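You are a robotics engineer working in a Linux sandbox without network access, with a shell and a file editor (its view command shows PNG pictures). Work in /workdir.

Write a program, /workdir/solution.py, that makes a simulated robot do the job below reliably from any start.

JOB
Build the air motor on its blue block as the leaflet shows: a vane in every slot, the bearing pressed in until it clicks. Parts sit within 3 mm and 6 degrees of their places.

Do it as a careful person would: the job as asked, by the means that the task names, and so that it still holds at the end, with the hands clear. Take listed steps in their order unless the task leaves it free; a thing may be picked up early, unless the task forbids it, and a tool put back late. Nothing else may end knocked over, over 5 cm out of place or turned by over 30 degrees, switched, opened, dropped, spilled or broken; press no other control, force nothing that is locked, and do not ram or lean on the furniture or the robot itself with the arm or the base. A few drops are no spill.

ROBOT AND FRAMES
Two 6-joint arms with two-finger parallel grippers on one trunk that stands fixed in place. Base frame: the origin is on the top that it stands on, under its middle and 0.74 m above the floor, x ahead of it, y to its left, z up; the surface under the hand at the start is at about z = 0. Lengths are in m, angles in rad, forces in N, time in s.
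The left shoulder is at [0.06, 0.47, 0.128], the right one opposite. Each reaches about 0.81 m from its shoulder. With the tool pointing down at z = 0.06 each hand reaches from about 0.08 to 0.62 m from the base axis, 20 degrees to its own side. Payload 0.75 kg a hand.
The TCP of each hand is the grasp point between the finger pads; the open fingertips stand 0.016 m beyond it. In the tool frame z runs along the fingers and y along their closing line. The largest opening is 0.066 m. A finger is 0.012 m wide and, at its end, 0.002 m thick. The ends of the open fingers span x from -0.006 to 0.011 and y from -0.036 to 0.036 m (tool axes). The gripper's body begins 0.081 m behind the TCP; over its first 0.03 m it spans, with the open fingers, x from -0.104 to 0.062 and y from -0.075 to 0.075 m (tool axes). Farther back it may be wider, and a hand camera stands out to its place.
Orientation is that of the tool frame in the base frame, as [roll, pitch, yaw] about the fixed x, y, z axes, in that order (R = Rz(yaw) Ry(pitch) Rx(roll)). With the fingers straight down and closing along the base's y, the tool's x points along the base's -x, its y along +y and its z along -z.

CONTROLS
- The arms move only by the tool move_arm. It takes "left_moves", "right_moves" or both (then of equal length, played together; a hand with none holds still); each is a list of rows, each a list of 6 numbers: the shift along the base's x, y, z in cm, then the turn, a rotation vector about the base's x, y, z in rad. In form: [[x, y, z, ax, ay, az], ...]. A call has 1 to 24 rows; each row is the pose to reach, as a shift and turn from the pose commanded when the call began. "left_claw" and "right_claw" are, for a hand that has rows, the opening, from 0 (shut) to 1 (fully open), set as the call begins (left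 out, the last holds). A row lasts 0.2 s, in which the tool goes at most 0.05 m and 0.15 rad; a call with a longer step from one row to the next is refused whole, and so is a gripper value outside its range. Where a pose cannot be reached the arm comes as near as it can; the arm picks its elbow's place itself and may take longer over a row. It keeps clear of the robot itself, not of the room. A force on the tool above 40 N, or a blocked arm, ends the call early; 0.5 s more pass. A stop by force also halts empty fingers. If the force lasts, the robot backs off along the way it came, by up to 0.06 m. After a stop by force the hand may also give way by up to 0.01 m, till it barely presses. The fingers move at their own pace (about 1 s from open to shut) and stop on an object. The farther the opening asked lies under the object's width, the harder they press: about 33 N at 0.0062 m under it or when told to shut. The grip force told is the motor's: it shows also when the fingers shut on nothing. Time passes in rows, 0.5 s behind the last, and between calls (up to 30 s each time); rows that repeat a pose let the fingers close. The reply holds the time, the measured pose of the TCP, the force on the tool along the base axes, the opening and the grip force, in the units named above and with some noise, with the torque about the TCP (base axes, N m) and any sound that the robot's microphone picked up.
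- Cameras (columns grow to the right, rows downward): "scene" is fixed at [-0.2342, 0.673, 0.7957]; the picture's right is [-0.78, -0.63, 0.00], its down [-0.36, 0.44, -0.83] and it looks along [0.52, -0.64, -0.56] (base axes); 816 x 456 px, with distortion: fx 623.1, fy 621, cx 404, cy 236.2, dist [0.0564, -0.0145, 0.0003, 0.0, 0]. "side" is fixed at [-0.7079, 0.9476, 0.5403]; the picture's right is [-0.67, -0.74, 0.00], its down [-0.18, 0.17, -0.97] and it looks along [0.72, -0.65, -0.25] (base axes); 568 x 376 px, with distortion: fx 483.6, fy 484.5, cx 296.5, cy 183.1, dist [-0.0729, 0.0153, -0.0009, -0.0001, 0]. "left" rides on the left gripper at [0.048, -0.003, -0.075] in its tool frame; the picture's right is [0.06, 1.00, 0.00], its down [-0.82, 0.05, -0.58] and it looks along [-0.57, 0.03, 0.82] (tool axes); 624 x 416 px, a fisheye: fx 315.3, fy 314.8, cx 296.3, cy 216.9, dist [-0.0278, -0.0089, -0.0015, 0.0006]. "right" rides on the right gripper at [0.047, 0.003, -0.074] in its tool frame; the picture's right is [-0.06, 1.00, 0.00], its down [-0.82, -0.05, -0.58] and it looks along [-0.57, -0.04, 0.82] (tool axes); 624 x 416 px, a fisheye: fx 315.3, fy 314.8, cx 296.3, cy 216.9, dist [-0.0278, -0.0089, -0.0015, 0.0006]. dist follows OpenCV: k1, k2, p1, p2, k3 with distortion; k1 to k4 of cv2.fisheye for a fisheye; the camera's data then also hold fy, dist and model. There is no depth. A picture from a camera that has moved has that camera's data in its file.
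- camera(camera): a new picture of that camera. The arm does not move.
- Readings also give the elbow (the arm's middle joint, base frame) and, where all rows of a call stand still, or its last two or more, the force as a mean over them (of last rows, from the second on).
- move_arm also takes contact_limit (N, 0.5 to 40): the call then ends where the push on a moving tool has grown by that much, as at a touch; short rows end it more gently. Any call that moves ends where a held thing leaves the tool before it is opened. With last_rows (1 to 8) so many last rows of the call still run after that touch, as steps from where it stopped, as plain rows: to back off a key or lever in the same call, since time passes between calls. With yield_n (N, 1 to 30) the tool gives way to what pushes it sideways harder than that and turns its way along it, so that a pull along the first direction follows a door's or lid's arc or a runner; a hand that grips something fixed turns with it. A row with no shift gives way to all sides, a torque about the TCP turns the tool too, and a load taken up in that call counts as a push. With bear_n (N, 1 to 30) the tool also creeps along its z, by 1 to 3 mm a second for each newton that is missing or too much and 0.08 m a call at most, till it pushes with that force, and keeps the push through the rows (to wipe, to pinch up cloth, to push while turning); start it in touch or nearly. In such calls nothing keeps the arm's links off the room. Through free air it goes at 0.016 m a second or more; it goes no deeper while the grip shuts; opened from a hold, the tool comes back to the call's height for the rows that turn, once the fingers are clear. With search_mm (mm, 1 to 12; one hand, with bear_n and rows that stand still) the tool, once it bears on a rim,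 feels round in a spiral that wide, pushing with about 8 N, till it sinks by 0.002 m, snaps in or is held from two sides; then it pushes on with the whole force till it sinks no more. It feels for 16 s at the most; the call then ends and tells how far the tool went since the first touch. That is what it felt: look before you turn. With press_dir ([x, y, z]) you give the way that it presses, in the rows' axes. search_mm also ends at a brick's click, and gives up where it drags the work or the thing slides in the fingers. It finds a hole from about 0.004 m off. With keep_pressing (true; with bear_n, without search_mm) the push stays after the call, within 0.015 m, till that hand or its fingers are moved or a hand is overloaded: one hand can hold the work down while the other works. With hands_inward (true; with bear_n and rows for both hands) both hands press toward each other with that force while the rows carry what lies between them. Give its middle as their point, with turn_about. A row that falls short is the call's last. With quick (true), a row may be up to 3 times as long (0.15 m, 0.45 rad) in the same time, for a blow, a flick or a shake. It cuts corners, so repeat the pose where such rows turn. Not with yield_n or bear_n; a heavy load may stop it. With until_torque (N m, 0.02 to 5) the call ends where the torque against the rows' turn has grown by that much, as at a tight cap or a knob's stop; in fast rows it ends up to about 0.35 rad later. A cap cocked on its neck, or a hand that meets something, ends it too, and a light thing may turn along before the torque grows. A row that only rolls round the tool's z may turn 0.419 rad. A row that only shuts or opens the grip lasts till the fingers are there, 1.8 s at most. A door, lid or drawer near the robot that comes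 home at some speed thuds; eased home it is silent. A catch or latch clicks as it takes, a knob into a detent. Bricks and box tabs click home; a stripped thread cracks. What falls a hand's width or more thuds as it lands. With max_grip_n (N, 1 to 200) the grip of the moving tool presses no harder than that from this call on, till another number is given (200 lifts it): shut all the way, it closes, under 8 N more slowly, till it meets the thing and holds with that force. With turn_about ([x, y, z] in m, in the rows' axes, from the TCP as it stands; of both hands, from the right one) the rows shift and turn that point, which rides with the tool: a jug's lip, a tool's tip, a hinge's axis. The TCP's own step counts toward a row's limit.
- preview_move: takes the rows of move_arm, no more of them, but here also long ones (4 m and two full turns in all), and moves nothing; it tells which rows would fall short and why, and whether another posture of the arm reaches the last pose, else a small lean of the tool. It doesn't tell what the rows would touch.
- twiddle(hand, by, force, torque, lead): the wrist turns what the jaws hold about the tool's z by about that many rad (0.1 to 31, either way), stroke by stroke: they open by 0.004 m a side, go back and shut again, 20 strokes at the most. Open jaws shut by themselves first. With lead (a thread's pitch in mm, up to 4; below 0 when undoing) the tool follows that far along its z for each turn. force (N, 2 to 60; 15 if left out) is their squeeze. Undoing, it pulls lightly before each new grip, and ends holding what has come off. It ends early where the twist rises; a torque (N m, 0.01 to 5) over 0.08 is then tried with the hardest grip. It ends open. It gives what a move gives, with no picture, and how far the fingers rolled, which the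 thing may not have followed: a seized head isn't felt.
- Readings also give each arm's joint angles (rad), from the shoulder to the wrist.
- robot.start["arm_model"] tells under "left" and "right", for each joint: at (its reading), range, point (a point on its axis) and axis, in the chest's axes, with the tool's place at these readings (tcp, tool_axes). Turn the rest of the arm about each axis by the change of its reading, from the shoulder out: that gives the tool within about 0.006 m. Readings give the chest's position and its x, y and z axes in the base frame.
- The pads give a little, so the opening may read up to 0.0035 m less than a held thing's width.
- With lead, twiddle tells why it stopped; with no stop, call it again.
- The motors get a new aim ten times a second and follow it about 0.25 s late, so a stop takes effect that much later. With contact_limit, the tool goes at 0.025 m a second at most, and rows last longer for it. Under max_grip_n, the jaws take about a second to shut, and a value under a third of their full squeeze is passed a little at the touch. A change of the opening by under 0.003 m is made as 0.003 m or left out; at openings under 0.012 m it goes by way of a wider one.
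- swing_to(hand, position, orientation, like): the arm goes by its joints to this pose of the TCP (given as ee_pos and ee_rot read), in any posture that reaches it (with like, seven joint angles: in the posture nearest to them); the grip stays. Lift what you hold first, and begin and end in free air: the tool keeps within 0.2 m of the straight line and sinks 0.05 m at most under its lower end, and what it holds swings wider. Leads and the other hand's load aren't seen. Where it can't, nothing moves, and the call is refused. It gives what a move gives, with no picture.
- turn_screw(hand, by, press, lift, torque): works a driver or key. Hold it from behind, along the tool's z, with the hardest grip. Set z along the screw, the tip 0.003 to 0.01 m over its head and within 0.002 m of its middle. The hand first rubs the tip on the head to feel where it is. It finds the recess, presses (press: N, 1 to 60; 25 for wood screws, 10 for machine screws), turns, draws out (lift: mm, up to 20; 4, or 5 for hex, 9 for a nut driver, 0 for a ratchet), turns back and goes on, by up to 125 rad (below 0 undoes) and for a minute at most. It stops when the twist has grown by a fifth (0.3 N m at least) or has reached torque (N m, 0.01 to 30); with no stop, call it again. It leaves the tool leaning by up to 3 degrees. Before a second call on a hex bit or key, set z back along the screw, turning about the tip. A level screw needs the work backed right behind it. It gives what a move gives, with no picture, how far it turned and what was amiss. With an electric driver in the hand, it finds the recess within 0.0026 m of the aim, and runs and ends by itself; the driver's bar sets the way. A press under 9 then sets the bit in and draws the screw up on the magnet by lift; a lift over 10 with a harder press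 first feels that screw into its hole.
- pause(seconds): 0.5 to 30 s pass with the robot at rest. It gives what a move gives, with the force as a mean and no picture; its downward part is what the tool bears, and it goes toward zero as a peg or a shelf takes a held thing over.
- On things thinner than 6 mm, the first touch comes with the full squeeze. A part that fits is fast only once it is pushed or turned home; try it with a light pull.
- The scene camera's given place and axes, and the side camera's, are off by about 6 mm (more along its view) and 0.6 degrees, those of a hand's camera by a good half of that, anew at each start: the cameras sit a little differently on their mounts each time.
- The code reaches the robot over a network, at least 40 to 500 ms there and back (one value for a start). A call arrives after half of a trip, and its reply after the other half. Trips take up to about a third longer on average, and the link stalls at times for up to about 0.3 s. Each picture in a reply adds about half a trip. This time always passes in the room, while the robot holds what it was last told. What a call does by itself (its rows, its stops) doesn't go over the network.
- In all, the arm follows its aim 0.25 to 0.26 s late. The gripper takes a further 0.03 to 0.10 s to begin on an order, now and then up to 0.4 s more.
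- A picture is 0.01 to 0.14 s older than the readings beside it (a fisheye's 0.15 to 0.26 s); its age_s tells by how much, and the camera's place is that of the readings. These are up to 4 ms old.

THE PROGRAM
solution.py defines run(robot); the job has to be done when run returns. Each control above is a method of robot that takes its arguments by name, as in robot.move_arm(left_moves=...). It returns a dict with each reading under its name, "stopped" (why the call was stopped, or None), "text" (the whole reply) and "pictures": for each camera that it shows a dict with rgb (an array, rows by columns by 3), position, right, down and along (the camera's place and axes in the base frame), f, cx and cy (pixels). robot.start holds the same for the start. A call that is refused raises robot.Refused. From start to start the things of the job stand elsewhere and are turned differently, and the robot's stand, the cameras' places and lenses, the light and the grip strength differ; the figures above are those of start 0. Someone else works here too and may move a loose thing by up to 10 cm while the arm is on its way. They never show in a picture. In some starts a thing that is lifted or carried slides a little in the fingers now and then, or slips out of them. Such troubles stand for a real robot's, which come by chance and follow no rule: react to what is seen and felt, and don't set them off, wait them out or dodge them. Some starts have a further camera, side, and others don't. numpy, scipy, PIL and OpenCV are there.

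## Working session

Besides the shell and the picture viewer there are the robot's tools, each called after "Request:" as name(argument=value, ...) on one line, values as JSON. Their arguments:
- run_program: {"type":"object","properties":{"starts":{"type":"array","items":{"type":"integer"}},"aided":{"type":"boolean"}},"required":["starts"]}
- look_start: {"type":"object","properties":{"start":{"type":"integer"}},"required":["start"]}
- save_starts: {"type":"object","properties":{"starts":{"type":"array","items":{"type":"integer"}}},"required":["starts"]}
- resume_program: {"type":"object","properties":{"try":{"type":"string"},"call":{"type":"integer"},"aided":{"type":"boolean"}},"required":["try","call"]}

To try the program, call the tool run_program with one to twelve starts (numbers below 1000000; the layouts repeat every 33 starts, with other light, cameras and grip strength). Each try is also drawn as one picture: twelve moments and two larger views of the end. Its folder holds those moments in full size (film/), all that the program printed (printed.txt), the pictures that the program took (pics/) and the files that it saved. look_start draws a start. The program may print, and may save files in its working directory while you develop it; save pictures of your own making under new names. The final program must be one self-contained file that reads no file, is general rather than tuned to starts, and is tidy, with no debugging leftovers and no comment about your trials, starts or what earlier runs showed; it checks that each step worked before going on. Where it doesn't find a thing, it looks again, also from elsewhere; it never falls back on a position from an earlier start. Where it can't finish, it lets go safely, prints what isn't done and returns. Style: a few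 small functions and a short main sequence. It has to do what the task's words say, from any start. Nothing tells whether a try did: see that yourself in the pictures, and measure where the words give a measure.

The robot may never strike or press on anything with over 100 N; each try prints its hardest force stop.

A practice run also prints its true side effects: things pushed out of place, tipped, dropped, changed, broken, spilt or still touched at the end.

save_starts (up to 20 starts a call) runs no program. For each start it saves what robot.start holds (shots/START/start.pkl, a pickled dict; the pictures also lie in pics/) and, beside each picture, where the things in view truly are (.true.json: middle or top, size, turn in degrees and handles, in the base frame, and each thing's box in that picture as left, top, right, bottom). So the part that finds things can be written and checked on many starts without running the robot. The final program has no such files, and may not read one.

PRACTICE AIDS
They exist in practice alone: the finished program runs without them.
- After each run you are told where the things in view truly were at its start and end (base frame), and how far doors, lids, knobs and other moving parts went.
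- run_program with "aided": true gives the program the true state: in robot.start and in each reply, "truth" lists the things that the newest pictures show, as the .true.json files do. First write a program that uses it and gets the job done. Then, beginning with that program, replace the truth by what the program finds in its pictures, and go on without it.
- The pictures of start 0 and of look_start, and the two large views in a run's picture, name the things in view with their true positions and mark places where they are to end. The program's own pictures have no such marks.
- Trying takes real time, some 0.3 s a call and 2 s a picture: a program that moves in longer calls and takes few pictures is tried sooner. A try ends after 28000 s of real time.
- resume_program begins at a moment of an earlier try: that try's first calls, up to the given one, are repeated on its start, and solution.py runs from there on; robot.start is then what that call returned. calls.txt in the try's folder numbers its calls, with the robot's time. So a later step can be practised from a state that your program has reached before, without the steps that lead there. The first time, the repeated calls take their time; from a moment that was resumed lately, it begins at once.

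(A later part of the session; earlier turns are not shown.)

```bash
cd /workdir && cat src/e_finding.py; sed -n 375,386p src/f_steps.py; tail -5 solution.py
```

```text
# ---------------------------------------------------------------- finding things

TABLE = np.array([(-0.2, -0.62), (0.68, 0.4)])
OUTLOOKS = ((0.22, -0.46), (0.37, -0.47), (0.48, -0.33), (0.28, -0.3), (0.11, -0.31), (0.07, -0.18), (0.3, -0.14), (0.14, -0.08),
            (0.11, 0.31), (0.26, 0.29), (0.36, 0.18), (0.3, 0.05), (0.14, 0.17), (-0.06, 0.09))
VIEWS = ((0.17, 0, 0), (0.13, 0, 0.4), (0.12, 0.8, 0), (0.12, -0.8, 0), (0.1, 0.3, -0.2), (0.1, -0.3, 0.2))


def search(picture, thing, area, count=3):
    """The best places (score, pose) for a thing's pattern in an area of the table."""
    pattern, step = np.vstack(thing.pattern), thing.step
    rim = int(np.linalg.norm(pattern[:, :2], axis=1).max() / step) + 2
    xs, ys = [np.arange(low - rim * step, high + rim * step, step) for low, high in np.transpose(area)]
    kinds, kind_of = np.unique(pattern[:, [2, 6, 7, 8]], axis=0, return_inverse=True)
    falls = []
    for z, *colour in kinds:
        uv = picture.pixels(apply(inverse(picture.eye), np.stack(np.meshgrid(xs, ys, z, indexing='ij'), -1)[:, :, 0]))
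        plan = cv2.GaussianBlur(picture.sample(np.log(picture.rgb + 12) @ np.float32(colour), uv), (0, 0), 0.8)
        fall = -np.array(np.gradient(plan)) * cv2.erode(picture.sample(picture.mask, uv), np.ones((5, 5)))
        falls.append(fall / (np.hypot(*fall) + 0.025))
    best = np.full((len(xs) - 2 * rim, len(ys) - 2 * rim), -1.0)
    best_turn = np.zeros(best.shape)
    for turn in thing.turns:
        score = np.zeros(best.shape, np.float32)
        for (x, y, _, tx, ty, *_), kind in zip(placed(spin(turn), pattern).tolist(), kind_of.ravel()):
            i, j = rim + round(x / step), rim + round(y / step)
            fall = falls[kind][:, i:i + best.shape[0], j:j + best.shape[1]]
            score += ty * fall[0] - tx * fall[1]
        best_turn[score > best] = turn
        best = np.maximum(best, score)
    places = []
    for _ in range(count):
        i, j = np.unravel_index(np.argmax(best), best.shape)
        places.append((best[i, j] / len(pattern), flat(xs[i + rim], ys[j + rim], best_turn[i, j])))
        cv2.circle(best, (int(j), int(i)), int(0.03 / step), -1, -1)
    return places


def around(point, reach):
    return np.clip(point[:2] + np.array([[-reach], [reach]]), *TABLE)


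def turn_anew(picture, thing):
    """Turns a thing so that its mark, if it has one, lies where a spot stands out most from an even surround."""
    if thing.mark:
        middle, radius, step = thing.mark
        turns, rings = np.arange(0, TURN - 1e-6, step), np.vstack([arc(middle, radius * k, ANY, 12) for k in (0.4, 0.9, 1.5)])
        uv = picture.pixels(np.array([apply(inverse(picture.eye) @ thing.pose @ spin(turn), rings[:, :3]) for turn in turns]))
        colours = np.log(picture.sample(picture.rgb, uv) + 12)
        unlike = np.abs(colours - np.median(colours[:, 24:], 1, keepdims=True)).sum(-1)
        score = unlike[:, :24].mean(1) - 2 * unlike[:, 24:].mean(1) - 9 * (1 - picture.sample(picture.mask, uv).min(1))
        LASTSCORE[:] = [turns, score]  #D
        if score.max() > 0.15 or not thing.held:
            thing.at = thing.at @ spin(turns[np.argmax(score)])
        thing.cov = thing.cov + np.diag([0, 0, 0, 0, 0, 0.02 ** 2])


def reachable(arm, T):
    q = arm.readings_for(T)
    return bool(np.all((q > LOWEST + [0.08, 0.08, 0.65, 0.08, 0.08, 0.08]) & (q < HIGHEST - 0.05)))


def look_at(arm, point, distance, yaw=0.0, lean=0.0):
    """Points the hand at a place from a distance, past what it holds, leaning outwards or standing off as far as it must."""
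    outward, obstacles = bearing_of(point - arm.shoulder), arm.bench.obstacles()
    past = np.array([0.04, 0.12 * np.sign(arm.shoulder[1]), -0.06]) * len(arm.bench.carried)
    for further in (0, 0.04, 0.09, 0.15):
        for more in np.arange(0, 1.05 - lean, 0.1):
            T = pose(point) @ spin(outward) @ pose(turn=(0, -more, 0)) @ pointing_down(yaw, lean) @ pose(past) @ up(-distance - further)
            if reachable(arm, T) and reachable(arm, up(0.025) @ T) and T[2, 3] > 0.12 \
                    and arm.clearance(arm.readings_for(T), obstacles) > 0.035:
                arm.travel(T)
                return True
    return False


def snapshot(*objects):
    return [(item, dict(vars(item))) for item in objects]


def recall(states):
    for item, state in states:
        vars(item).update(state)


def best_guess(arm, picture, things, guesses, least, reaches):
    """Fits the things from each guess at the held or else the lowest one's pose; keeps the best fit if it beats a least share.

    A held thing has to fit the better, the farther it would have moved in the fingers.
    """
    thing, before = things[-1 if things[-1].held else 0], snapshot(arm, picture, *things)
    fits, former = [(least, before)], thing.at
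    for at in guesses:
        if max(share for share, _ in fits) < 0.9:
            recall(before)
            thing.at = at
            thing.doubt(1 if thing.held else 2)
            arm.look(picture, things, reaches)
            turn_anew(picture, thing)
            arm.look(picture, things, NEAR)
            score = thing.clarity - np.abs(miss(thing.at, former)) @ [0, 0, 10, 0.5, 0] if thing.held else thing.share
            fits.append((score, snapshot(arm, picture, *things)))
    if len(fits) > 1 and (least < 0.9 or not thing.held): print(' guesses', thing.name, [round(f[0], 2) for f in fits])  #D
    best = max(fits, key=first)[1]
    recall(best)
    return best is not before


def facing(thing, at, yaw):
    """A pose or, for a thing that looks alike from both ends, its half turn if that is nearer to a yaw."""
    return at @ spin(np.pi * (thing.turns[-1] < np.pi and abs(wrap(yaw_of(at) - yaw)) > np.pi / 2))


def clear_view(arm):
    """A new picture, masked where the hand holds something."""
    picture = arm.picture()
    for part in arm.bench.carried:
        picture.blank(part.points)
    return picture


def spot(arm, thing, reach):
    """Seeks a loose thing in a new picture, within reach of where it was."""
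    picture, yaw = clear_view(arm), yaw_of(thing.at)
    guesses = [guess for score, at in search(picture, thing, around(thing.at[:3, 3], reach)) if score > 0.25
               for guess in (facing(thing, at, yaw), flat(*at[:2, 3], yaw))]
    before = thing.at  #D
    found = best_guess(arm, picture, arm.bench.stack if thing is arm.bench.block else [thing], guesses, 0.6, NEAR)
    print(' spot', thing.name, found, thing.seen, thing.fitting, (thing.at - before)[:2, 3] * 1e3, off_truth(thing))  #D
    return found


def locate(bench, thing):
    """Finds a loose thing anew: from close by, from further off if it is not there, and at last on the whole table."""
    for distance, reach, yaw in ((0.1, 0.04, 0), (0.22, 0.13, 0), (0.2, 0.13, 1)) if thing.known else ():
        arm = bench.nearest(thing.pose[:3, 3])
        if look_at(arm, apply(thing.pose, [0, 0, 0.03]), distance, yaw) and spot(arm, thing, reach):
            if reach < 0.1 or look_at(arm, apply(thing.pose, [0, 0, 0.03]), 0.1) and spot(arm, thing, 0.02):
                return
    survey(bench, [thing])


def outlook(bench, point, yaw):
    arm = bench.nearest(point)
    return [(point, clear_view(arm))] if look_at(arm, point, 0.28, yaw, -0.15) else []


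def seek(bench, thing, views, yaw):
    """Checks the likeliest places in the views from close by."""
    places, tried = [], []
    for point, picture in views:
        for other in bench.things:
            if other.known and other.parent is None:
                picture.blank(other.points)
        places += search(picture, thing, around(point, 0.27))
    print('seek', thing.name, [(int(s * 100), near_truth(thing, at)) for s, at in sorted(places, key=lambda place: -place[0])[:5]])  #D
    for _, at in sorted(places, key=lambda place: -place[0]):
        if len(tried) < 4 and all(np.linalg.norm((at - other)[:2, 3]) > 0.02 for other in tried):
            tried.append(at)
            arm = bench.nearest(at[:3, 3])
            if look_at(arm, apply(at, [0, 0, 0.03]), 0.1) and spot(arm, thing.put(None, facing(thing, at, yaw), LYING), 0.025):
                return
    thing.put(None, None, LYING)


def survey(bench, things):
    """Looks over the whole table for the things, and once more with the hands turned."""
    before, yaws = snapshot(*things), [yaw_of(thing.pose) if thing.known else 0 for thing in things]
    for thing in things:
        thing.put(None, None, LYING)
    for yaw in (0, 0.9):
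        views = [view for x, y in OUTLOOKS for view in outlook(bench, np.array([x, y, 0]), yaw)]
        checkpoint('views%d' % DEV['calls'], dict(bench=bench, views=small(views)))  #D
        for thing, former in zip(things, yaws):
            if not thing.known:
                seek(bench, thing, views, former)
            if not thing.known and thing.fallen:
                seek(bench, thing.fallen, views, former)
                thing.put(thing.fallen, LAID, np.zeros(6))
        if all(thing.known for thing in things):
            return
    lost = [(thing, state) for thing, state in before if not thing.known]
    recall(lost)
    raise Trouble('the ' + ' and the '.join(thing.name for thing, _ in lost) + ' cannot be found')


def calibrate(arm, block):
    """Learns the arm's joint offsets and its camera's seat from several views of the block and of the fingers."""
    fingers = Thing('fingers', lambda eye: fingers_outline(arm.opening)).put(arm, np.eye(4), np.zeros(6))
    cov = np.diag(np.array([20, 4, 15, 30, 30, 60, 2, 8, 3, 3, 6, 6, 6, 6, 20, 20, 0.1, 1, 1, 100]) ** 2 * 1e-6)
    arm.errors, good = np.zeros(14), 0
    for view in VIEWS:
        if not look_at(arm, apply(block.pose, [0, 0, 0.034]), *view):
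            continue
        picture = arm.picture(False)
        if not good:
            block.at = search(picture, block, around(block.pose[:3, 3], 0.12))[0][1]
        x, after, counts = adjust(
            picture, [block, fingers],
            lambda x: arm.frames([block, fingers], arm.errors + x[:14], x[20:], np.append(x[14:20], np.zeros(6))),
            block_diag(cov, np.eye(6) * 0.0012 ** 2), WIDE)
        print('calibrate', counts, np.round((arm.errors + x[:14]) * 1e3).astype(int))  #D
        if counts[0][1] > max(60, 0.72 * counts[0][0]):
            arm.errors, block.at, cov, good = arm.errors + x[:14], block.shifted(x[14:20]), after[:20, :20], good + 1
            picture.eye = arm.eye_at(arm.hand_at(arm.joints + x[20:], arm.errors), arm.errors)
            turn_anew(picture, block)
    return block.put(None, block.at, LYING).at if good > 3 else None


def agree(arms, places):
    """Turns each arm's zero about its shoulder so that both find the block at the same place."""
    swings = [[*np.cross([0, 0, 1], at[:3, 3] - arm.shoulder)[:2], 0.3] for arm, at in zip(arms, places)]
    apart = [*(places[1] - places[0])[:2, 3], 0.3 * wrap(yaw_of(inverse(places[0]) @ places[1]), np.pi), 0, 0]
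    turns = np.linalg.lstsq(np.vstack([np.transpose(swings) * [1, -1], 0.1 * np.eye(2)]), apart, rcond=None)[0]
    for arm, turn in zip(arms, turns):
        arm.errors[0] += turn


def overview(bench):
    """Finds the leaflet and the block roughly with the scene camera, before and after the arms make way."""
    for _ in range(2):
        scene = Picture(bench.robot.camera(camera='scene')['pictures']['scene'])
        for thing in (bench.leaflet, bench.block):
            thing.put(None, search(scene, thing, TABLE)[0][1], LYING)
            print('overview', thing.name, off_truth(thing))  #D
        for arm in bench.arms:
            arm.park()


def get_bearings(bench):
    """Calibrates both arms on the block."""
    block, rough = bench.block, bench.block.pose
    arms = sorted(bench.arms, key=lambda arm: -np.linalg.norm(arm.shoulder - rough[:3, 3]))
    places = [calibrate(arm, block) for arm in arms]
    if any(at is None for at in places):
        survey(bench, [block])
        raise Trouble('the block cannot be measured')
    agree(arms, places)
    block.mark = None
    locate(bench, block)
    bench.leaflet.at = pose(np.clip((block.pose - rough)[:3, 3], -0.03, 0.03)) @ bench.leaflet.at
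    print('leaflet', off_truth(bench.leaflet))  #D


def find_parts(bench):
    survey(bench, [thing for thing in bench.loose if not thing.known])
    """Lets go of a part and checks from two sides that it has stayed where it was set; it may stand a little proud."""
    let_go(arm, part)
    spread = min(proud or 0.002, 0.003)
    home, part.at = part.at, part.at @ up(spread / 2)
    part.cov[2, 2] += spread ** 2
    if part not in arm.bench.stack:
        arm.bench.stack.append(part)
    track(arm, arm.bench.stack)
    arm.travel(side_views(arm, arm.pose, part)[0])
    track(arm, arm.bench.stack)
    print(' placed', part.name, miss(part.at, home) * 1e3, [(t.seen, t.fitting) for t in arm.bench.stack], in_motor())  #D
    if np.any(np.abs(miss(part.at, home)) > [0.0025, 0.0025, 0.002 + proud, 0.09, 0.09]):
            track(arm, bench.stack)
            print('  at', miss(arm.pose @ inverse(G), frame()) * 1e3, arm.reply[arm.side + '_ft_force'], in_motor()[-1][-3:])
        arm.rise(0.045)
    list(vane_ends(arm))
STEPS = (*STEPS[:15], drag_test)
```

Request:
resume_program(try="061_start129", call=550, aided=true)

```text
start 129: the program ran to its end; ended at 1269 s after 130 calls; force stops 0; side effects: none; picture: runs/062_start129/film.png
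truly, at the start (base frame, m): motor bench block middle [0.18, 0.068, 0.017], turned -103.0 degrees; motor cylinder middle [0.321, -0.006, 0.023], turned -8.0 degrees; dowel pin middle [0.206, 0.246, 0.039], turned -82.0 degrees; motor rotor middle [0.382, 0.1, 0.042], turned -61.0 degrees; rotor vane middle [0.218, -0.163, 0.028], turned -34.0 degrees; rotor vane middle [0.198, -0.193, 0.028], turned -34.0 degrees; rotor vane middle [0.178, -0.223, 0.028], turned -34.0 degrees; rotor vane middle [0.158, -0.253, 0.028], turned -34.0 degrees; rotor vane middle [0.138, -0.283, 0.028], turned -34.0 degrees; rotor vane middle [0.118, -0.313, 0.028], turned -34.0 degrees; front end plate middle [0.341, -0.267, 0.006], turned -62.0 degrees; ball bearing middle [0.394, 0.026, 0.004], turned -35.0 degrees; air motor leaflet middle [0.592, 0.051, 0.133], turned -89.0 degrees; vane holder middle [0.168, -0.238, 0.009], turned -124.0 degrees; rotor holder middle [0.201, 0.283, 0.01], turned -82.0 degrees
truly, at the end (base frame, m): motor bench block middle [0.18, 0.068, 0.017], turned -103.0 degrees; motor cylinder middle [0.179, 0.068, 0.053], turned -101.0 degrees; dowel pin middle [0.204, 0.063, 0.048], turned 167.0 degrees; motor rotor middle [0.18, 0.068, 0.061], turned -156.0 degrees; rotor vane middle [0.193, 0.073, 0.052], turned -157.0 degrees; rotor vane middle [0.191, 0.059, 0.052], turned -38.0 degrees; rotor vane middle [0.178, 0.052, 0.052], turned -97.0 degrees; rotor vane middle [0.164, 0.061, 0.052], turned -157.0 degrees; rotor vane middle [0.182, 0.085, 0.052], turned -97.0 degrees; rotor vane middle [0.165, 0.078, 0.052], turned -36.0 degrees; front end plate middle [0.341, -0.267, 0.006], turned -62.0 degrees; ball bearing middle [0.394, 0.026, 0.004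], turned -35.0 degrees; rotor holder middle [0.201, 0.283, 0.01], turned -82.0 degrees
```

```bash
cd /workdir && cat lg.sh; ./lg.sh 062_start129 'settle|spot|guesses' 260 | head -90
```

```text
#!/bin/bash
# lg.sh RUN[_startN] [grep -v pattern] [width]: short log
f=$(ls -d /workdir/runs/$1* | tail -1)/log.txt
[ -d /workdir/runs/$1 ] && f=/workdir/runs/$1/log.txt
sed -E 's/(\[[0-9]+ c[0-9]+\])+(\[[0-9]+ c[0-9]+\])/\2/; s/ +/ /g; s/\[ /[/g; s/, /,/g; s/\. / /g; s/\.\]/]/g; s/ \]/]/g' $f | grep -Ev "${2:-^ down|^ width}" | cut -c1-${3:-190}
CHECKPOINT s15 call 550
STEP drag_test
[2 c553] ends [16.9 13.7 14.1 14.9 17.7 16.9] 36.0 [(52,12.8,0),(52,13.9,0),(52,16.3,0),(52,16.3,0),(52,16.8,0),(52,19.2,0)]
[3 c555] ends [16.9 13.7 13.3 15.3 18.1 16.9] 39.0 [(52,12.8,0),(52,13.9,0),(52,16.3,0),(52,16.3,0),(52,16.8,0),(52,19.2,0)]
[4 c558] ends [16.5 14.1 13.3 15.3 18.1 16.9] 38.0 [(52,12.8,0),(52,13.9,0),(52,16.3,0),(52,16.3,0),(52,16.8,0),(52,19.2,0)]
DRAG tan 2 left 1.0310858731644468 0 [16.9 13.7 13.3 15.3 18.1 16.9]
[7 c564] at [0.72 -0.11 2.81 6.31 -0.86] [-0.8,-1.6,4.8] [(52,16.3,0),(52,16.8,0),(52,19.2,0)]
[8 c566] at [0.42 0.42 0.63 4.04 -1.54] [2.3,-7.2,11.9] [(52,16.3,0),(52,16.8,0),(52,19.2,0)]
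[9 c568] at [0.41 0.42 0.68 2.04 -2] [0.3,-3.8,13.3] [(52,16.3,0),(52,16.8,0),(52,19.2,0)]
[10 c570] at [-1.34 0.95 -0.23 1.04 -5.05] [-5.1,15.8,-0.3] [(52,16.3,0),(52,16.8,0),(52,18.4,2)]
[11 c572] at [-2.39 0.95 -0.02 1.71 -7.88] [-2.5,8.8,2.9] [(52,16.3,0),(52,17.1,0),(52,18.4,2)]
[12 c574] at [-2.46 0.96 -0.1 3.71 -8.08] [-5.5,15.2,0.6] [(52,16.3,0),(52,17.1,0),(52,17.8,2)]
[13 c576] ends [16.5 13.7 13.3 15.7 18.9 16.9] 33.0 [(52,13.6,0),(52,13.9,0),(52,16.3,0),(52,16.3,0),(52,17.1,0),(52,19.2,0)]
[14 c579] ends [16.1 13.3 13.3 15.7 18.5 16.9] 38.0 [(52,13.6,0),(52,13.9,0),(52,16.3,0),(52,16.3,0),(52,17.1,0),(52,19.2,0)]
[15 c582] ends [16.5 13.7 13.7 15.7 18.9 16.9] 34.0 [(52,13.6,0),(52,13.9,0),(52,16.3,0),(52,16.3,0),(52,17.1,0),(52,19.2,0)]
DRAG tan 5 left 1.0299275323152806 0 [16.5 13.7 13.3 15.7 18.9 16.9]
[18 c588] at [-0.28 0.12 3.38 2.76 -3.48] [0.7,-4.0,4.2] [(52,16.3,0),(52,17.1,0),(52,19.2,0)]
[19 c590] at [-0.15 -1.43 0.79 6.48 4.79] [-0.9,3.6,5.4] [(52,16.3,0),(52,17.1,0),(52,19.2,0)]
[20 c592] at [-0.13 -1.44 0.73 6.82 5.02] [2.9,-7.0,17.4] [(52,16.3,0),(52,17.1,0),(52,19.2,0)]
[21 c594] at [-0.22 -1.29 0.67 10.47 -0.42] [-5.5,15.9,6.6] [(52,16.3,0),(52,17.1,0),(52,19.2,0)]
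[22 c596] at [-0.96 -0.79 -0.27 11.67 -5.4] [-5.4,13.6,6.7] [(52,16.3,0),(52,17.1,0),(52,19.2,0)]
[23 c598] at [-2.43 -0.81 -0.02 9.08 -7.22] [-4.9,14.7,6.4] [(52,16.3,0),(52,17.1,0),(52,17.8,2)]
[24 c600] ends [16.5 13.7 13.7 15.7 18.1 16.9] 33.0 [(52,13.6,0),(52,13.9,0),(52,16.3,0),(52,16.3,0),(52,17.1,0),(52,19.2,0)]
[25 c603] ends [16.1 13.3 13.7 15.7 18.5 16.9] 39.0 [(52,13.6,0),(52,13.9,0),(52,16.3,0),(52,16.3,0),(52,17.1,0),(52,19.2,0)]
[26 c606] ends [16.1 13.7 13.7 15.7 18.5 17.3] 37.0 [(52,13.6,0),(52,13.9,0),(52,16.3,0),(52,16.3,0),(52,17.1,0),(52,19.2,0)]
DRAG rad 2 left 1.116816504812221 0.3 [16.1 13.7 13.7 15.7 18.5 16.9]
[29 c613] at [-0.4 -0.76 3.19 4.34 10.84] [0.5,-3.4,5.5] [(52,16.3,0),(52,17.1,0),(52,19.2,0)]
[30 c615] at [-0.35 -0.07 0.31 6.23 4.37] [1.1,-2.4,5.2] [(52,16.3,0),(52,17.1,0),(52,19.2,0)]
[31 c617] at [-0.29 -0.05 -0.54 7.86 6.9] [1.5,-5.7,11.1] [(52,16.3,0),(52,16.4,6),(52,17.1,0)]
[32 c619] at [-1.68 0.72 -0.64 5.63 -5.49] [-3.7,13.5,0.7] [(52,16.3,0),(52,16.4,7),(52,17.1,0)]
[33 c621] at [-1.99 1.45 -0.63 5.73 -7.08] [-4.7,16.1,0.2] [(52,16.1,0),(52,16.3,0),(52,17.5,1)]
[34 c623] wide [('block',77,63),('pin',13,13),('cylinder',78,56),('rotor',62,21)][35 c623] -> [-0.1 -0.17 0.04] [(77,63),(13,13),(79,56),(61,34)]
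 at [-1.66 1.42 -0.8 5.95 15.56] [-6.2,16.9,1.8] [(52,16.1,1),(52,17.5,3),(53,15.8,8)]
[36 c625] ends [15.7 -5.5 14.1 16.1 18.1 16.5] 32.0 [(52,13.9,0),(52,14.2,0),(52,16.3,0),(52,17.1,0),(52,17.1,0),(52,18.6,0)]
[37 c627] ends [15.7 13.7 14.1 16.1 18.1 16.5] 40.0 [(52,13.9,0),(52,14.2,0),(52,16.3,0),(52,17.1,0),(52,17.1,0),(52,18.6,0)]
[38 c630] ends [16.1 14.1 14.1 16.5 17.7 16.5] 35.0 [(52,13.9,0),(52,14.2,0),(52,16.3,0),(52,17.1,0),(52,17.1,0),(52,18.6,0)]
DRAG rad 6 left 1.1311691389794667 0.3 [15.7 13.7 14.1 16.1 18.1 16.5]
[41 c637] at [0.34 -0.86 2.73 8.6 -6.42] [-0.8,-1.4,5.8] [(52,17.1,0),(52,17.1,0),(52,18.6,0)]
[42 c639] at [-0.22 -0.98 0.16 2.76 -2.6] [0.6,-3.0,5.6] [(52,17.1,0),(52,17.1,0),(52,18.6,0)]
[43 c641] at [-0.02 -0.95 -0.77 4.79 4.38] [1.9,-6.6,14.5] [(52,17.1,0),(52,17.1,0),(52,17.2,5)]
[44 c643] at [-0.8 -0.32 -0.86 6.97 6.51] [-2.1,13.4,4.1] [(52,16.1,0),(52,17.1,0),(52,17.5,0)]
[45 c645] at [-0.97 -0.07 -0.96 5.44 -4.44] [-3.2,14.3,5.9] [(52,16.1,0),(52,17.1,0),(52,17.5,0)]
[46 c647] at [-1.58 0.81 -1.11 6.67 -14.01] [-4.1,13.5,4.3] [(52,16.1,0),(52,17.1,0),(52,17.5,1)]
[47 c649] ends [16.1 -5.5 13.7 16.1 17.7 16.5] 36.0 [(52,13.9,0),(52,14.2,0),(52,16.1,0),(52,17.1,0),(52,17.5,0),(52,18.6,0)]
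[48 c651] ends [15.7 13.7 14.5 16.5 18.1 16.5] 38.0 [(52,13.9,0),(52,14.2,0),(52,16.1,0),(52,17.1,0),(52,17.5,0),(52,18.6,0)]
[49 c654] ends [16.1 13.7 14.1 16.5 18.1 16.1] 32.0 [(52,13.9,0),(52,14.2,0),(52,16.1,0),(52,17.1,0),(52,17.5,0),(52,18.6,0)]
DRAG rad 12 left 1.1323959717141945 0.3 [16.1 13.7 14.1 16.5 18.1 16.5]
[52 c661] at [-0.03 0.1 4.04 2.93 -2.28] [-0.1,-2.4,6.4] [(52,17.1,0),(52,17.5,0),(52,18.6,0)]
[53 c663] at [-0.07 0.05 -0.25 2.89 -3.27] [-0.7,-3.2,6.8] [(52,17.1,0),(52,17.5,0),(52,18.6,0)]
[54 c665] at [0.21 -0.14 -0.73 6.67 12.25] [2.0,-7.8,20.5] [(52,17.1,0),(52,17.5,0),(52,18.6,1)]
[55 c667] at [0.6 0.47 -0.83 13.33 11.28] [-1.8,10.9,10.2] [(52,17.1,0),(52,17.5,0),(52,18.6,1)]
[56 c669] at [0.26 0.65 -0.97 14.41 6.41] [-3.1,12.1,10.2] [(52,17.1,0),(52,17.5,0),(52,18.0,1)]
[57 c671] at [-0.28 0.63 -1.07 16.44 5.97] [-4.4,11.2,12.7] [(52,17.1,0),(52,17.5,0),(52,18.0,1)]
[58 c673] ends [16.1 -5.5 13.7 16.1 17.3 16.1] 40.0 [(52,13.9,0),(52,14.2,0),(52,16.1,0),(52,17.1,0),(52,17.5,0),(52,18.0,0)]
[59 c675] ends [16.1 13.7 13.3 16.5 17.3 16.5] 40.0 [(52,13.9,0),(52,14.2,0),(52,16.1,0),(52,17.1,0),(52,17.5,0),(52,18.0,0)]
[60 c678] ends [15.3 14.1 13.7 16.1 17.7 16.1] 38.0 [(52,13.9,0),(52,14.2,0),(52,16.1,0),(52,17.1,0),(52,17.5,0),(52,18.0,0)]
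END 680 310 cam 62 move 225 cpu 25 ['cyl [0 -1 53] 2/0','pin [-1 25 48] -90/0','rot [0 0 61] -53/0',[(52,13.9,0),(52,14.2,0),(52,16.1,0),(52,17.1,0),(52,17.5,0),(52,18.0,0)]]
```

```bash
cd /workdir; ./lg.sh 061_start111 'settle|spot|guesses|lower|calibrate|seek|push' 230 | sed -n '/STEP set_rotor/,$p' | head -50; tail -32 runs/061_start111/moves.txt | cut -c1-260
```

```text
STEP set_rotor
plan rotor right 4.56 lean 0.9 [1.17 0.79 1.08 -0.41 0.41 0.54] [0.47 0.03 2.27 0.89 1.36 -2.38]
[94 c255] wide [('rotor',104,21)][95 c255] -> [3.75 -9.14 0.06] [(103,73)]
[99 c264] round [-1.41 0.32 -0.46 5.17 0.88] [(122,84)]
 width 0.0114 30.6
 held 112 85 [-0.23 -0.19 -0.24 7.6 2.36] true [3 5 1] tilt 2
STOPPED stopped in row 4 (right hand): the force on the tool passed its limit at 40 N (the readings are from after the stop); the commanded pose is now the measured one
TROUBLE set_rotor the arm met something on its way
 truth [('block',[198,-223,17],0),('cylinder',[198,-224,53],0),('pin',[173,-225,48],1),('rotor',[364,160,57],2),('vane',[272,-355,28],0),('vane',[263,-390,28],0),('vane',[253,-424,28],0),('vane',[244,-459,28],0),('vane',[235,-494,
STOPPED stopped in row 3 (right hand): the force on the tool passed its limit at 40 N (the readings are from after the stop); the commanded pose is now the measured one
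STOPPED stopped in row 5 (right hand): the force on the tool passed its limit at 40 N (the readings are from after the stop); the commanded pose is now the measured one
TROUBLE set_rotor the arm met something on its way
 truth [('block',[198,-223,17],0),('cylinder',[198,-224,53],0),('pin',[173,-225,48],1),('rotor',[364,151,71],6),('vane',[272,-355,28],0),('vane',[263,-390,28],0),('vane',[253,-424,28],0),('vane',[244,-459,28],0),('vane',[235,-494,
STOPPED stopped in row 6 (right hand): the force on the tool passed its limit at 40 N (the readings are from after the stop); the commanded pose is now the measured one
TROUBLE set_rotor the arm met something on its way
 truth [('block',[198,-223,17],0),('cylinder',[198,-224,53],0),('pin',[173,-225,48],1),('rotor',[376,139,140],9),('vane',[272,-355,28],0),('vane',[263,-390,28],0),('vane',[253,-424,28],0),('vane',[244,-459,28],0),('vane',[235,-494
STOPPED stopped in row 7 (right hand): the force on the tool passed its limit at 40 N (the readings are from after the stop); the commanded pose is now the measured one
TROUBLE set_rotor the arm met something on its way
 truth [('block',[198,-223,17],0),('cylinder',[198,-224,53],0),('pin',[173,-225,48],1),('rotor',[380,128,132],11),('vane',[272,-355,28],0),('vane',[263,-390,28],0),('vane',[253,-424,28],0),('vane',[244,-459,28],0),('vane',[235,-49
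Stopped,as the arm met something on its way Not done: set rotor,square rotor,set vane,set vane,set vane,set vane,set vane,set vane,check vanes,set plate,set bearing,press bearing
STOPPED stopped in row 7 (right hand): the force on the tool passed its limit at 40 N (the readings are from after the stop); the commanded pose is now the measured one
STOPPED stopped in row 9 (right hand): the force on the tool passed its limit at 40 N (the readings are from after the stop); the commanded pose is now the measured one
END 281 1172 cam 322 move 741 cpu 73 ['cyl [-1 0 53] 0/0','pin [0 25 48] 148/1',[]]
(234, 'right', 1, 558.3, [1.108, -0.19, 0.0, 2.224, 0.049, 1.101, 0.756], [-1.6, -0.2, 25.9], [-0.43, 0.17, 0.04], False)
(236, 'right', 1, 560.3, [1.107, -0.19, 0.0, 2.229, 0.051, 1.096, 0.757], [0.3, 2.3, 27.7], [-0.39, 0.19, 0.08], False)
(238, 'right', 1, 562.3, [1.108, -0.19, 0.0, 2.231, 0.051, 1.094, 0.759], [1.5, 1.4, 27.9], [-0.41, 0.29, 0.05], False)
(240, 'right', 1, 564.2, [1.11, -0.19, 0.0, 2.231, 0.049, 1.096, 0.764], [2.7, 3.0, 9.9], [0.26, -0.13, 0.01], False)
(242, 'right', 1, 566.1, [1.11, -0.19, 0.0, 2.231, 0.049, 1.096, 0.764], [2.1, 2.7, 10.0], [0.3, -0.17, 0.05], False)
(244, 'right', 7, 569.3, [1.11, -0.248, 0.0, 2.115, 0.047, 1.269, 0.761], [0.2, 0.5, -8.5], [0.3, -0.16, 0.0], False)
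(245, 'right', 2, 571.4, [1.11, -0.251, 0.0, 2.112, 0.045, 1.272, 0.761], [-0.8, -2.4, -7.4], [0.33, -0.23, 0.01], False)
(246, 'right', 16, 575.7, [-0.456, -0.482, 0.0, 1.677, 0.0, 1.897, -0.017], [2.2, 0.2, -7.6], [-0.1, -0.36, -0.02], False)
(247, 'left', 24, 581.5, [0.792, -0.086, 0.0, 2.039, 0.019, 0.756, -0.031], [1.0, -1.8, 5.6], [0.3, 0.2, -0.03], False)
(248, 'left', 2, 582.9, [0.792, -0.075, 0.0, 2.056, 0.021, 0.728, -0.033], [0.3, -0.5, 5.7], [0.27, 0.23, -0.01], False)
(250, 'right', 2, 586.6, [-0.468, -0.482, 0.0, 1.674, 0.005, 1.901, -0.024], [-0.5, 1.8, -7.9], [-0.21, -0.31, -0.01], False)
(251, 'left', 19, 591.6, [-0.463, -0.499, 0.0, 1.665, -0.003, 1.92, -0.002], [1.8, 0.2, -7.7], [0.14, -0.31, -0.06], False)
(252, 'right', 24, 597.4, [0.634, 0.29, 0.0, 1.222, -0.194, 0.983, 0.265], [-12.4, -9.5, -5.3], [-0.18, 0.31, -0.04], False)
(253, 'right', 24, 603.2, [1.166, 0.754, 0.0, 1.004, -0.304, 0.531, 0.415], [1.6, 4.6, 5.9], [-0.33, 0.17, -0.06], False)
(254, 'right', 5, 605.2, [1.168, 0.771, 0.0, 1.04, -0.342, 0.487, 0.457], [2.4, 4.9, 5.6], [-0.35, 0.17, -0.14], False)
(256, 'right', 10, 611.8, [1.155, 0.742, 0.0, 1.117, -0.38, 0.426, 0.504], [3.3, 6.6, 4.2], [-0.32, 0.18, -0.13], False)
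(258, 'right', 11, 615.6, [1.161, 0.738, 0.0, 1.101, -0.379, 0.435, 0.499], [-0.1, -0.1, 4.3], [-0.08, -0.03, -0.06], False)
(260, 'right', 11, 619.6, [1.157, 0.74, 0.0, 1.103, -0.379, 0.435, 0.501], [1.0, 1.9, 3.6], [-0.33, 0.14, -0.16], False)
(262, 'right', 4, 622.1, [1.157, 0.75, 0.0, 1.131, -0.414, 0.394, 0.538], [1.0, 4.4, 4.3], [-0.34, 0.18, -0.15], False)
(263, 'right', 2, 623.5, [1.157, 0.761, 0.0, 1.134, -0.412, 0.391, 0.538], [-2.9, -5.3, 3.0], [0.13, -0.13, 0.07], False)
(265, 'right', 2, 626.0, [1.157, 0.761, 0.0, 1.134, -0.421, 0.389, 0.539], [-3.0, -5.9, 5.1], [-0.43, -0.01, -0.18], False)
(266, 'right', 7, 628.4, [1.157, 0.759, 0.0, 1.065, -0.33, 0.496, 0.438], [1.0, -1.6, -12.2], [0.29, -0.1, 0.12], False)
(268, 'right', 24, 632.0, [1.157, 0.759, 0.0, 1.063, -0.323, 0.496, 0.436], [-1.1, -0.6, -2.0], [0.31, -0.07, 0.09], True)
(270, 'right', 7, 635.1, [1.159, 0.757, 0.0, 0.958, -0.264, 0.618, 0.374], [0.9, 1.0, -10.6], [0.12, -0.08, -0.01], False)
(271, 'right', 5, 636.7, [1.157, 0.757, 0.0, 0.967, -0.253, 0.62, 0.361], [2.5, 7.4, 0.8], [-0.36, 0.06, -0.09], True)
(272, 'right', 24, 638.8, [1.152, 0.757, 0.0, 0.983, -0.248, 0.648, 0.356], [-7.5, -16.3, -5.7], [-0.41, 0.18, -0.11], True)
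(274, 'right', 7, 641.8, [1.154, 0.754, 0.0, 0.834, -0.204, 0.768, 0.295], [-4.8, -10.4, -10.7], [0.31, -0.15, 0.07], False)
(275, 'right', 5, 643.9, [1.154, 0.752, 0.0, 0.752, -0.187, 0.876, 0.265], [-3.6, -8.5, -11.6], [0.3, -0.19, 0.05], False)
(276, 'right', 24, 646.0, [1.129, 0.75, 0.0, 0.745, -0.168, 0.92, 0.225], [-9.2, -18.9, -8.9], [-0.39, 0.17, -0.06], True)
(278, 'right', 24, 649.2, [1.117, 0.75, 0.0, 0.754, -0.166, 0.951, 0.201], [-9.7, -18.4, -9.6], [-0.31, 0.26, -0.05], True)
(280, 'right', 24, 652.4, [1.11, 0.749, 0.0, 0.763, -0.166, 0.944, 0.211], [-2.9, -6.7, -4.7], [-0.23, 0.06, -0.06], True)
(281, 'right', 24, 655.1, [1.075, 0.747, 0.0, 0.742, -0.154, 0.976, 0.199], [-5.0, -9.2, -5.5], [0.07, -0.11, 0.0], True)
```

```bash
cd /workdir && cat dev_hooks.py | head -150
```

```text
# ---- dev hooks
import pickle, os, base64, zlib
np.set_printoptions(precision=2, suppress=True, linewidth=200)
_adjust = adjust
DEV = dict(n=0, calls=0); LASTSCORE = []
def adjust(picture, things, frames, cov, reaches):
    x, P, counts = _adjust(picture, things, frames, cov, reaches)
    if DEV.get('quiet'): return x, P, counts
    im = cv2.resize(picture.rgb[..., ::-1].astype(np.uint8), None, fx=2, fy=2, interpolation=cv2.INTER_CUBIC)
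    o = np.vstack(list(map(placed, frames(x), visible_outlines(things, frames(x)))))
    found, normal, seen, ok = picture.edges(o, 2.5)
    uv = picture.pixels(o[:, :3]); good = (ok > 0) & (np.abs(np.sum((uv - found) * normal, 1)) < .9)
    for u, s, g in zip(uv, seen, good):
        if s: cv2.circle(im, tuple(int(v) for v in np.round((u + .5) * 2 - .5)), 1, (0, 255, 0) if g else (0, 0, 255), -1)
    DEV['n'] += 1
    cv2.putText(im, '%d c%d' % (DEV['n'], DEV['calls']), (330, 20), 0, .6, (0, 255, 255), 1)
    cv2.imwrite('ov%03d.jpg' % DEV['n'], im, [cv2.IMWRITE_JPEG_QUALITY, 85])
    print('[%d c%d]' % (DEV['n'], DEV['calls']), end='')
    return x, P, counts
class Counting:
    def __init__(s, robot): note_truth(robot.start.get('truth', [])); s.r = robot; s.start = robot.start; s.Refused = robot.Refused
    def __getattr__(s, name):
        f = getattr(s.r, name)
        def call(*a, **k):
            DEV['calls'] += 1
            if DEV['calls'] > 1200 or DEV.get('troubles', 0) > 5: raise RuntimeError('enough')
            import time; t0 = time.time(); out = f(*a, **k); DEV[name] = DEV.get(name, 0) + time.time() - t0
            if out.get('stopped'): print('STOPPED', out['stopped'])
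            if name == 'move_arm':
                side = 'left' if 'left_moves' in k else 'right'
                open('moves.txt', 'a').write(repr((DEV['calls'], side, len(k[side + '_moves']), out['time_s'], list(out[side + '_joint angles']), list(out[side + '_ft_force']), list(out[side + '_moment']), bool(out.get('stopped')))) + '\n')
            if 'truth' in out: note_truth(out['truth'])
            for l in out.get('text', '').split('\n'):
                if any(w in l.lower() for w in ('click', 'thud', 'sound', 'crack', 'heard')): print('SOUND', l[:200])
            return out
        return call
    def __reduce__(s): return (int, ())
def truth(robot, name):
    return [t for t in robot.start['truth'] if t['name'] == name]
def true_flat(t, z=0): return flat(t['centre'][0], t['centre'][1], np.radians(t['yaw']), z)
class _P(pickle.Pickler):
    def persistent_id(s, o):
        if isinstance(o, Counting): return 'robot'
        if callable(o) and globals().get(getattr(o, '__name__', '')) is o: return 'g:' + o.__name__
class _U(pickle.Unpickler):
    def persistent_load(s, k): return s.robot if k == 'robot' else globals()[k[2:]]
def checkpoint(tag, state):
    _P(open('state_%s.pkl' % tag, 'wb')).dump((state, DEV['calls'])); print('CHECKPOINT', tag, 'call', DEV['calls'])
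def restore(robot, run, tag):
    import glob
    u = _U(open(sorted(glob.glob('/workdir/runs/%s*/state_%s.pkl' % (run, tag)))[-1], 'rb')); u.robot = robot
    state, DEV['calls'] = u.load(); return state
_log = open('log.txt', 'w', buffering=1)
_print = print
def print(*a, **k): _print(*a, **k, file=_log)
def aided_bench(robot):
    b = Bench(robot)
    for t, name in ((b.block, 'motor bench block'), (b.cylinder, 'motor cylinder'), (b.rotor, 'motor rotor'), (b.plate, 'front end plate'), (b.bearing, 'ball bearing'), (b.holder, 'vane holder'), (b.leaflet, 'air motor leaflet'), (b.stand, 'dowel pin')):
        t.put(None, true_flat(truth(robot, name)[0]), LYING * [5, 5, 1, 1, 1, 2])
    b.stand.at = b.stand.at @ pose((-.038, 0, 0))
    return b
def said(arm): return [l for l in arm.reply['text'].split('\n') if not l.startswith(('left', 'chest', 'right', 'time'))]
def tell(*names):
    return [(x['name'].split()[-1], [round(v * 1e3) for v in x['centre']], x['yaw'], x['tilt']) for x in DEV.get('truth', []) if any(x['name'].endswith(n) for n in names) and x['centre'][2] > 0.035]

_track, _best_guess = track, best_guess
def best_guess(arm, picture, things, guesses, least, reaches):
    DEV['quiet'] = True
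    try: r = _best_guess(arm, picture, things, guesses, least, reaches)
    finally: DEV['quiet'] = False
    if r:
        keep = snapshot(*things)
        for t in things: t.cov = np.eye(6) * 1e-12
        arm.fit(picture, things, (2.5,)); recall(keep)
    return r
_look_around = look_around
def look_around(arm, picture, things):
    print(' wide', [(t.name, t.seen, t.fitting) for t in things], end=''); at = things[0].at
    DEV['quiet'] = True
    try: r = _look_around(arm, picture, things)
    finally: DEV['quiet'] = False
    keep = snapshot(*things)
    arm.fit(picture, things, (2.5,)); recall(keep)
    print(' ->', (things[0].at - at)[:3, 3] * 1e3, [(t.seen, t.fitting) for t in things])
    return r
def track(arm, things):
    _P(open('tr_%03d.pkl' % (DEV['calls'] + 1), 'wb')).dump((dict(arm=arm, things=things), DEV['calls']))
    return _track(arm, things)

NAMES = dict(block='motor bench block', cylinder='motor cylinder', rotor='motor rotor', bearing='ball bearing', leaflet='air motor leaflet', pin='dowel pin', vane='rotor vane')
NAMES.update({'lying rotor': 'motor rotor', 'front plate': 'front end plate', 'vane holder': 'vane holder', 'pin stand': 'rotor holder'})
LAST = {}
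def note_truth(T):
    DEV['truth'] = T
    for t in T:
        old = LAST.get(t['name'])
        if old and t['name'] != 'rotor vane' and max(old['centre'][2], t['centre'][2]) < .044 and abs(old['centre'][2] - t['centre'][2]) < .003 and np.linalg.norm(np.subtract(old['centre'], t['centre'])) > .008:
            print('MOVED', t['name'], old['centre'], old['yaw'], '->', t['centre'], t['yaw'], t['tilt'])
        LAST[t['name']] = t
def near_truth(thing, at):
    t = LAST.get(NAMES.get(thing.name))
    return round(1e3 * float(np.linalg.norm(at[:2, 3] - t['centre'][:2]))) if t else None
def off_truth(thing):
    t = LAST.get(NAMES.get(thing.name))
    return t and 'true-off %s %.0f' % (np.round(1e3 * (thing.pose[:2, 3] - t['centre'][:2])), np.degrees(wrap(yaw_of(thing.pose) - np.radians(t['yaw']))))
def held_truth(part):
    c = apply(part.pose, [0, 0, part.height / 2]); T = [t for t in DEV.get('truth', []) if t['name'] == NAMES.get(part.name)]
    t = T and min(T, key=lambda t: np.linalg.norm(c - t['centre']))
    return t and 'true %s tilt %d' % (np.round(1e3 * (t['centre'] - c)), t['tilt'])
def in_motor():
    B = LAST.get('motor bench block')
    if not B: return [[]]
    rel = lambda t: apply(inverse(true_flat(B)), t['centre']) * 1e3
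    inside = [t for t in DEV.get('truth', []) if t is not B and np.linalg.norm(rel(t)[:2]) < 35]
    return ['%s %s %d/%d' % (t['name'].split()[-1][:3], np.round(rel(t)).astype(int), np.degrees(wrap(np.radians(t['yaw'] - B['yaw']))), t['tilt']) for t in inside if t['name'] != 'rotor vane'] + [
        sorted((round(rel(t)[2]), round(float(np.hypot(*rel(t)[:2])), 1), t['tilt']) for t in inside if t['name'] == 'rotor vane')]
def small(views):
    import copy
    out = [(p, copy.copy(q)) for p, q in views]
    for _, q in out: q.rgb, q.mask = q.rgb.astype(np.uint8), q.mask.astype(np.uint8)
    return out
def film(bench):
    DEV['troubles'] = DEV.get('troubles', 0) + 1
    cv2.imwrite('trouble%d.jpg' % DEV['calls'], np.asarray(bench.robot.camera(camera='scene')['pictures']['scene']['rgb'])[..., ::-1])
    print('  truth', [(t['name'].split()[-1], np.round(np.array(t['centre']) * 1e3).astype(int).tolist(), t['tilt']) for t in DEV.get('truth', [])])
def refresh(b):
    class R: start = pickle.load(open('/workdir/shots/0/start.pkl', 'rb'))
    fresh = Bench(R)
    for t, f in zip(b.things, fresh.things):
        for k, v in vars(f).items():
            if k not in ('parent', 'at', 'cov', 'fallen') and (k != 'mark' or t is not b.block): setattr(t, k, v)
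    for a in b.arms: a.mishaps = getattr(a, "mishaps", [])
    return b
_attempt, _Bench, _run = attempt, Bench, run
def attempt(bench, step):
    DEV['step'] = DEV.get('step', -1) + 1
    if DEV['step'] < FROM[1] or DEV['step'] > UNTIL: return
    checkpoint('s%d' % DEV['step'], dict(bench=bench)); print('STEP', step.__name__)
    return _attempt(bench, step)
def run(robot):
    import time, traceback
    robot, t0 = Counting(robot), time.time()
    if FROM[0]:
        b = refresh(restore(robot, FROM[0], 's%d' % FROM[1])['bench'])
        globals()['Bench'] = lambda robot: globals().update(Bench=_Bench) or b
    try: _run(robot)
    except RuntimeError: print("ENOUGH")
    except Exception: print(traceback.format_exc())
    print('END', DEV['calls'], round(time.time() - t0), 'cam', round(DEV.get('camera', 0)), 'move', round(DEV.get('move_arm', 0)), 'cpu', round(time.process_time()), in_motor())
```

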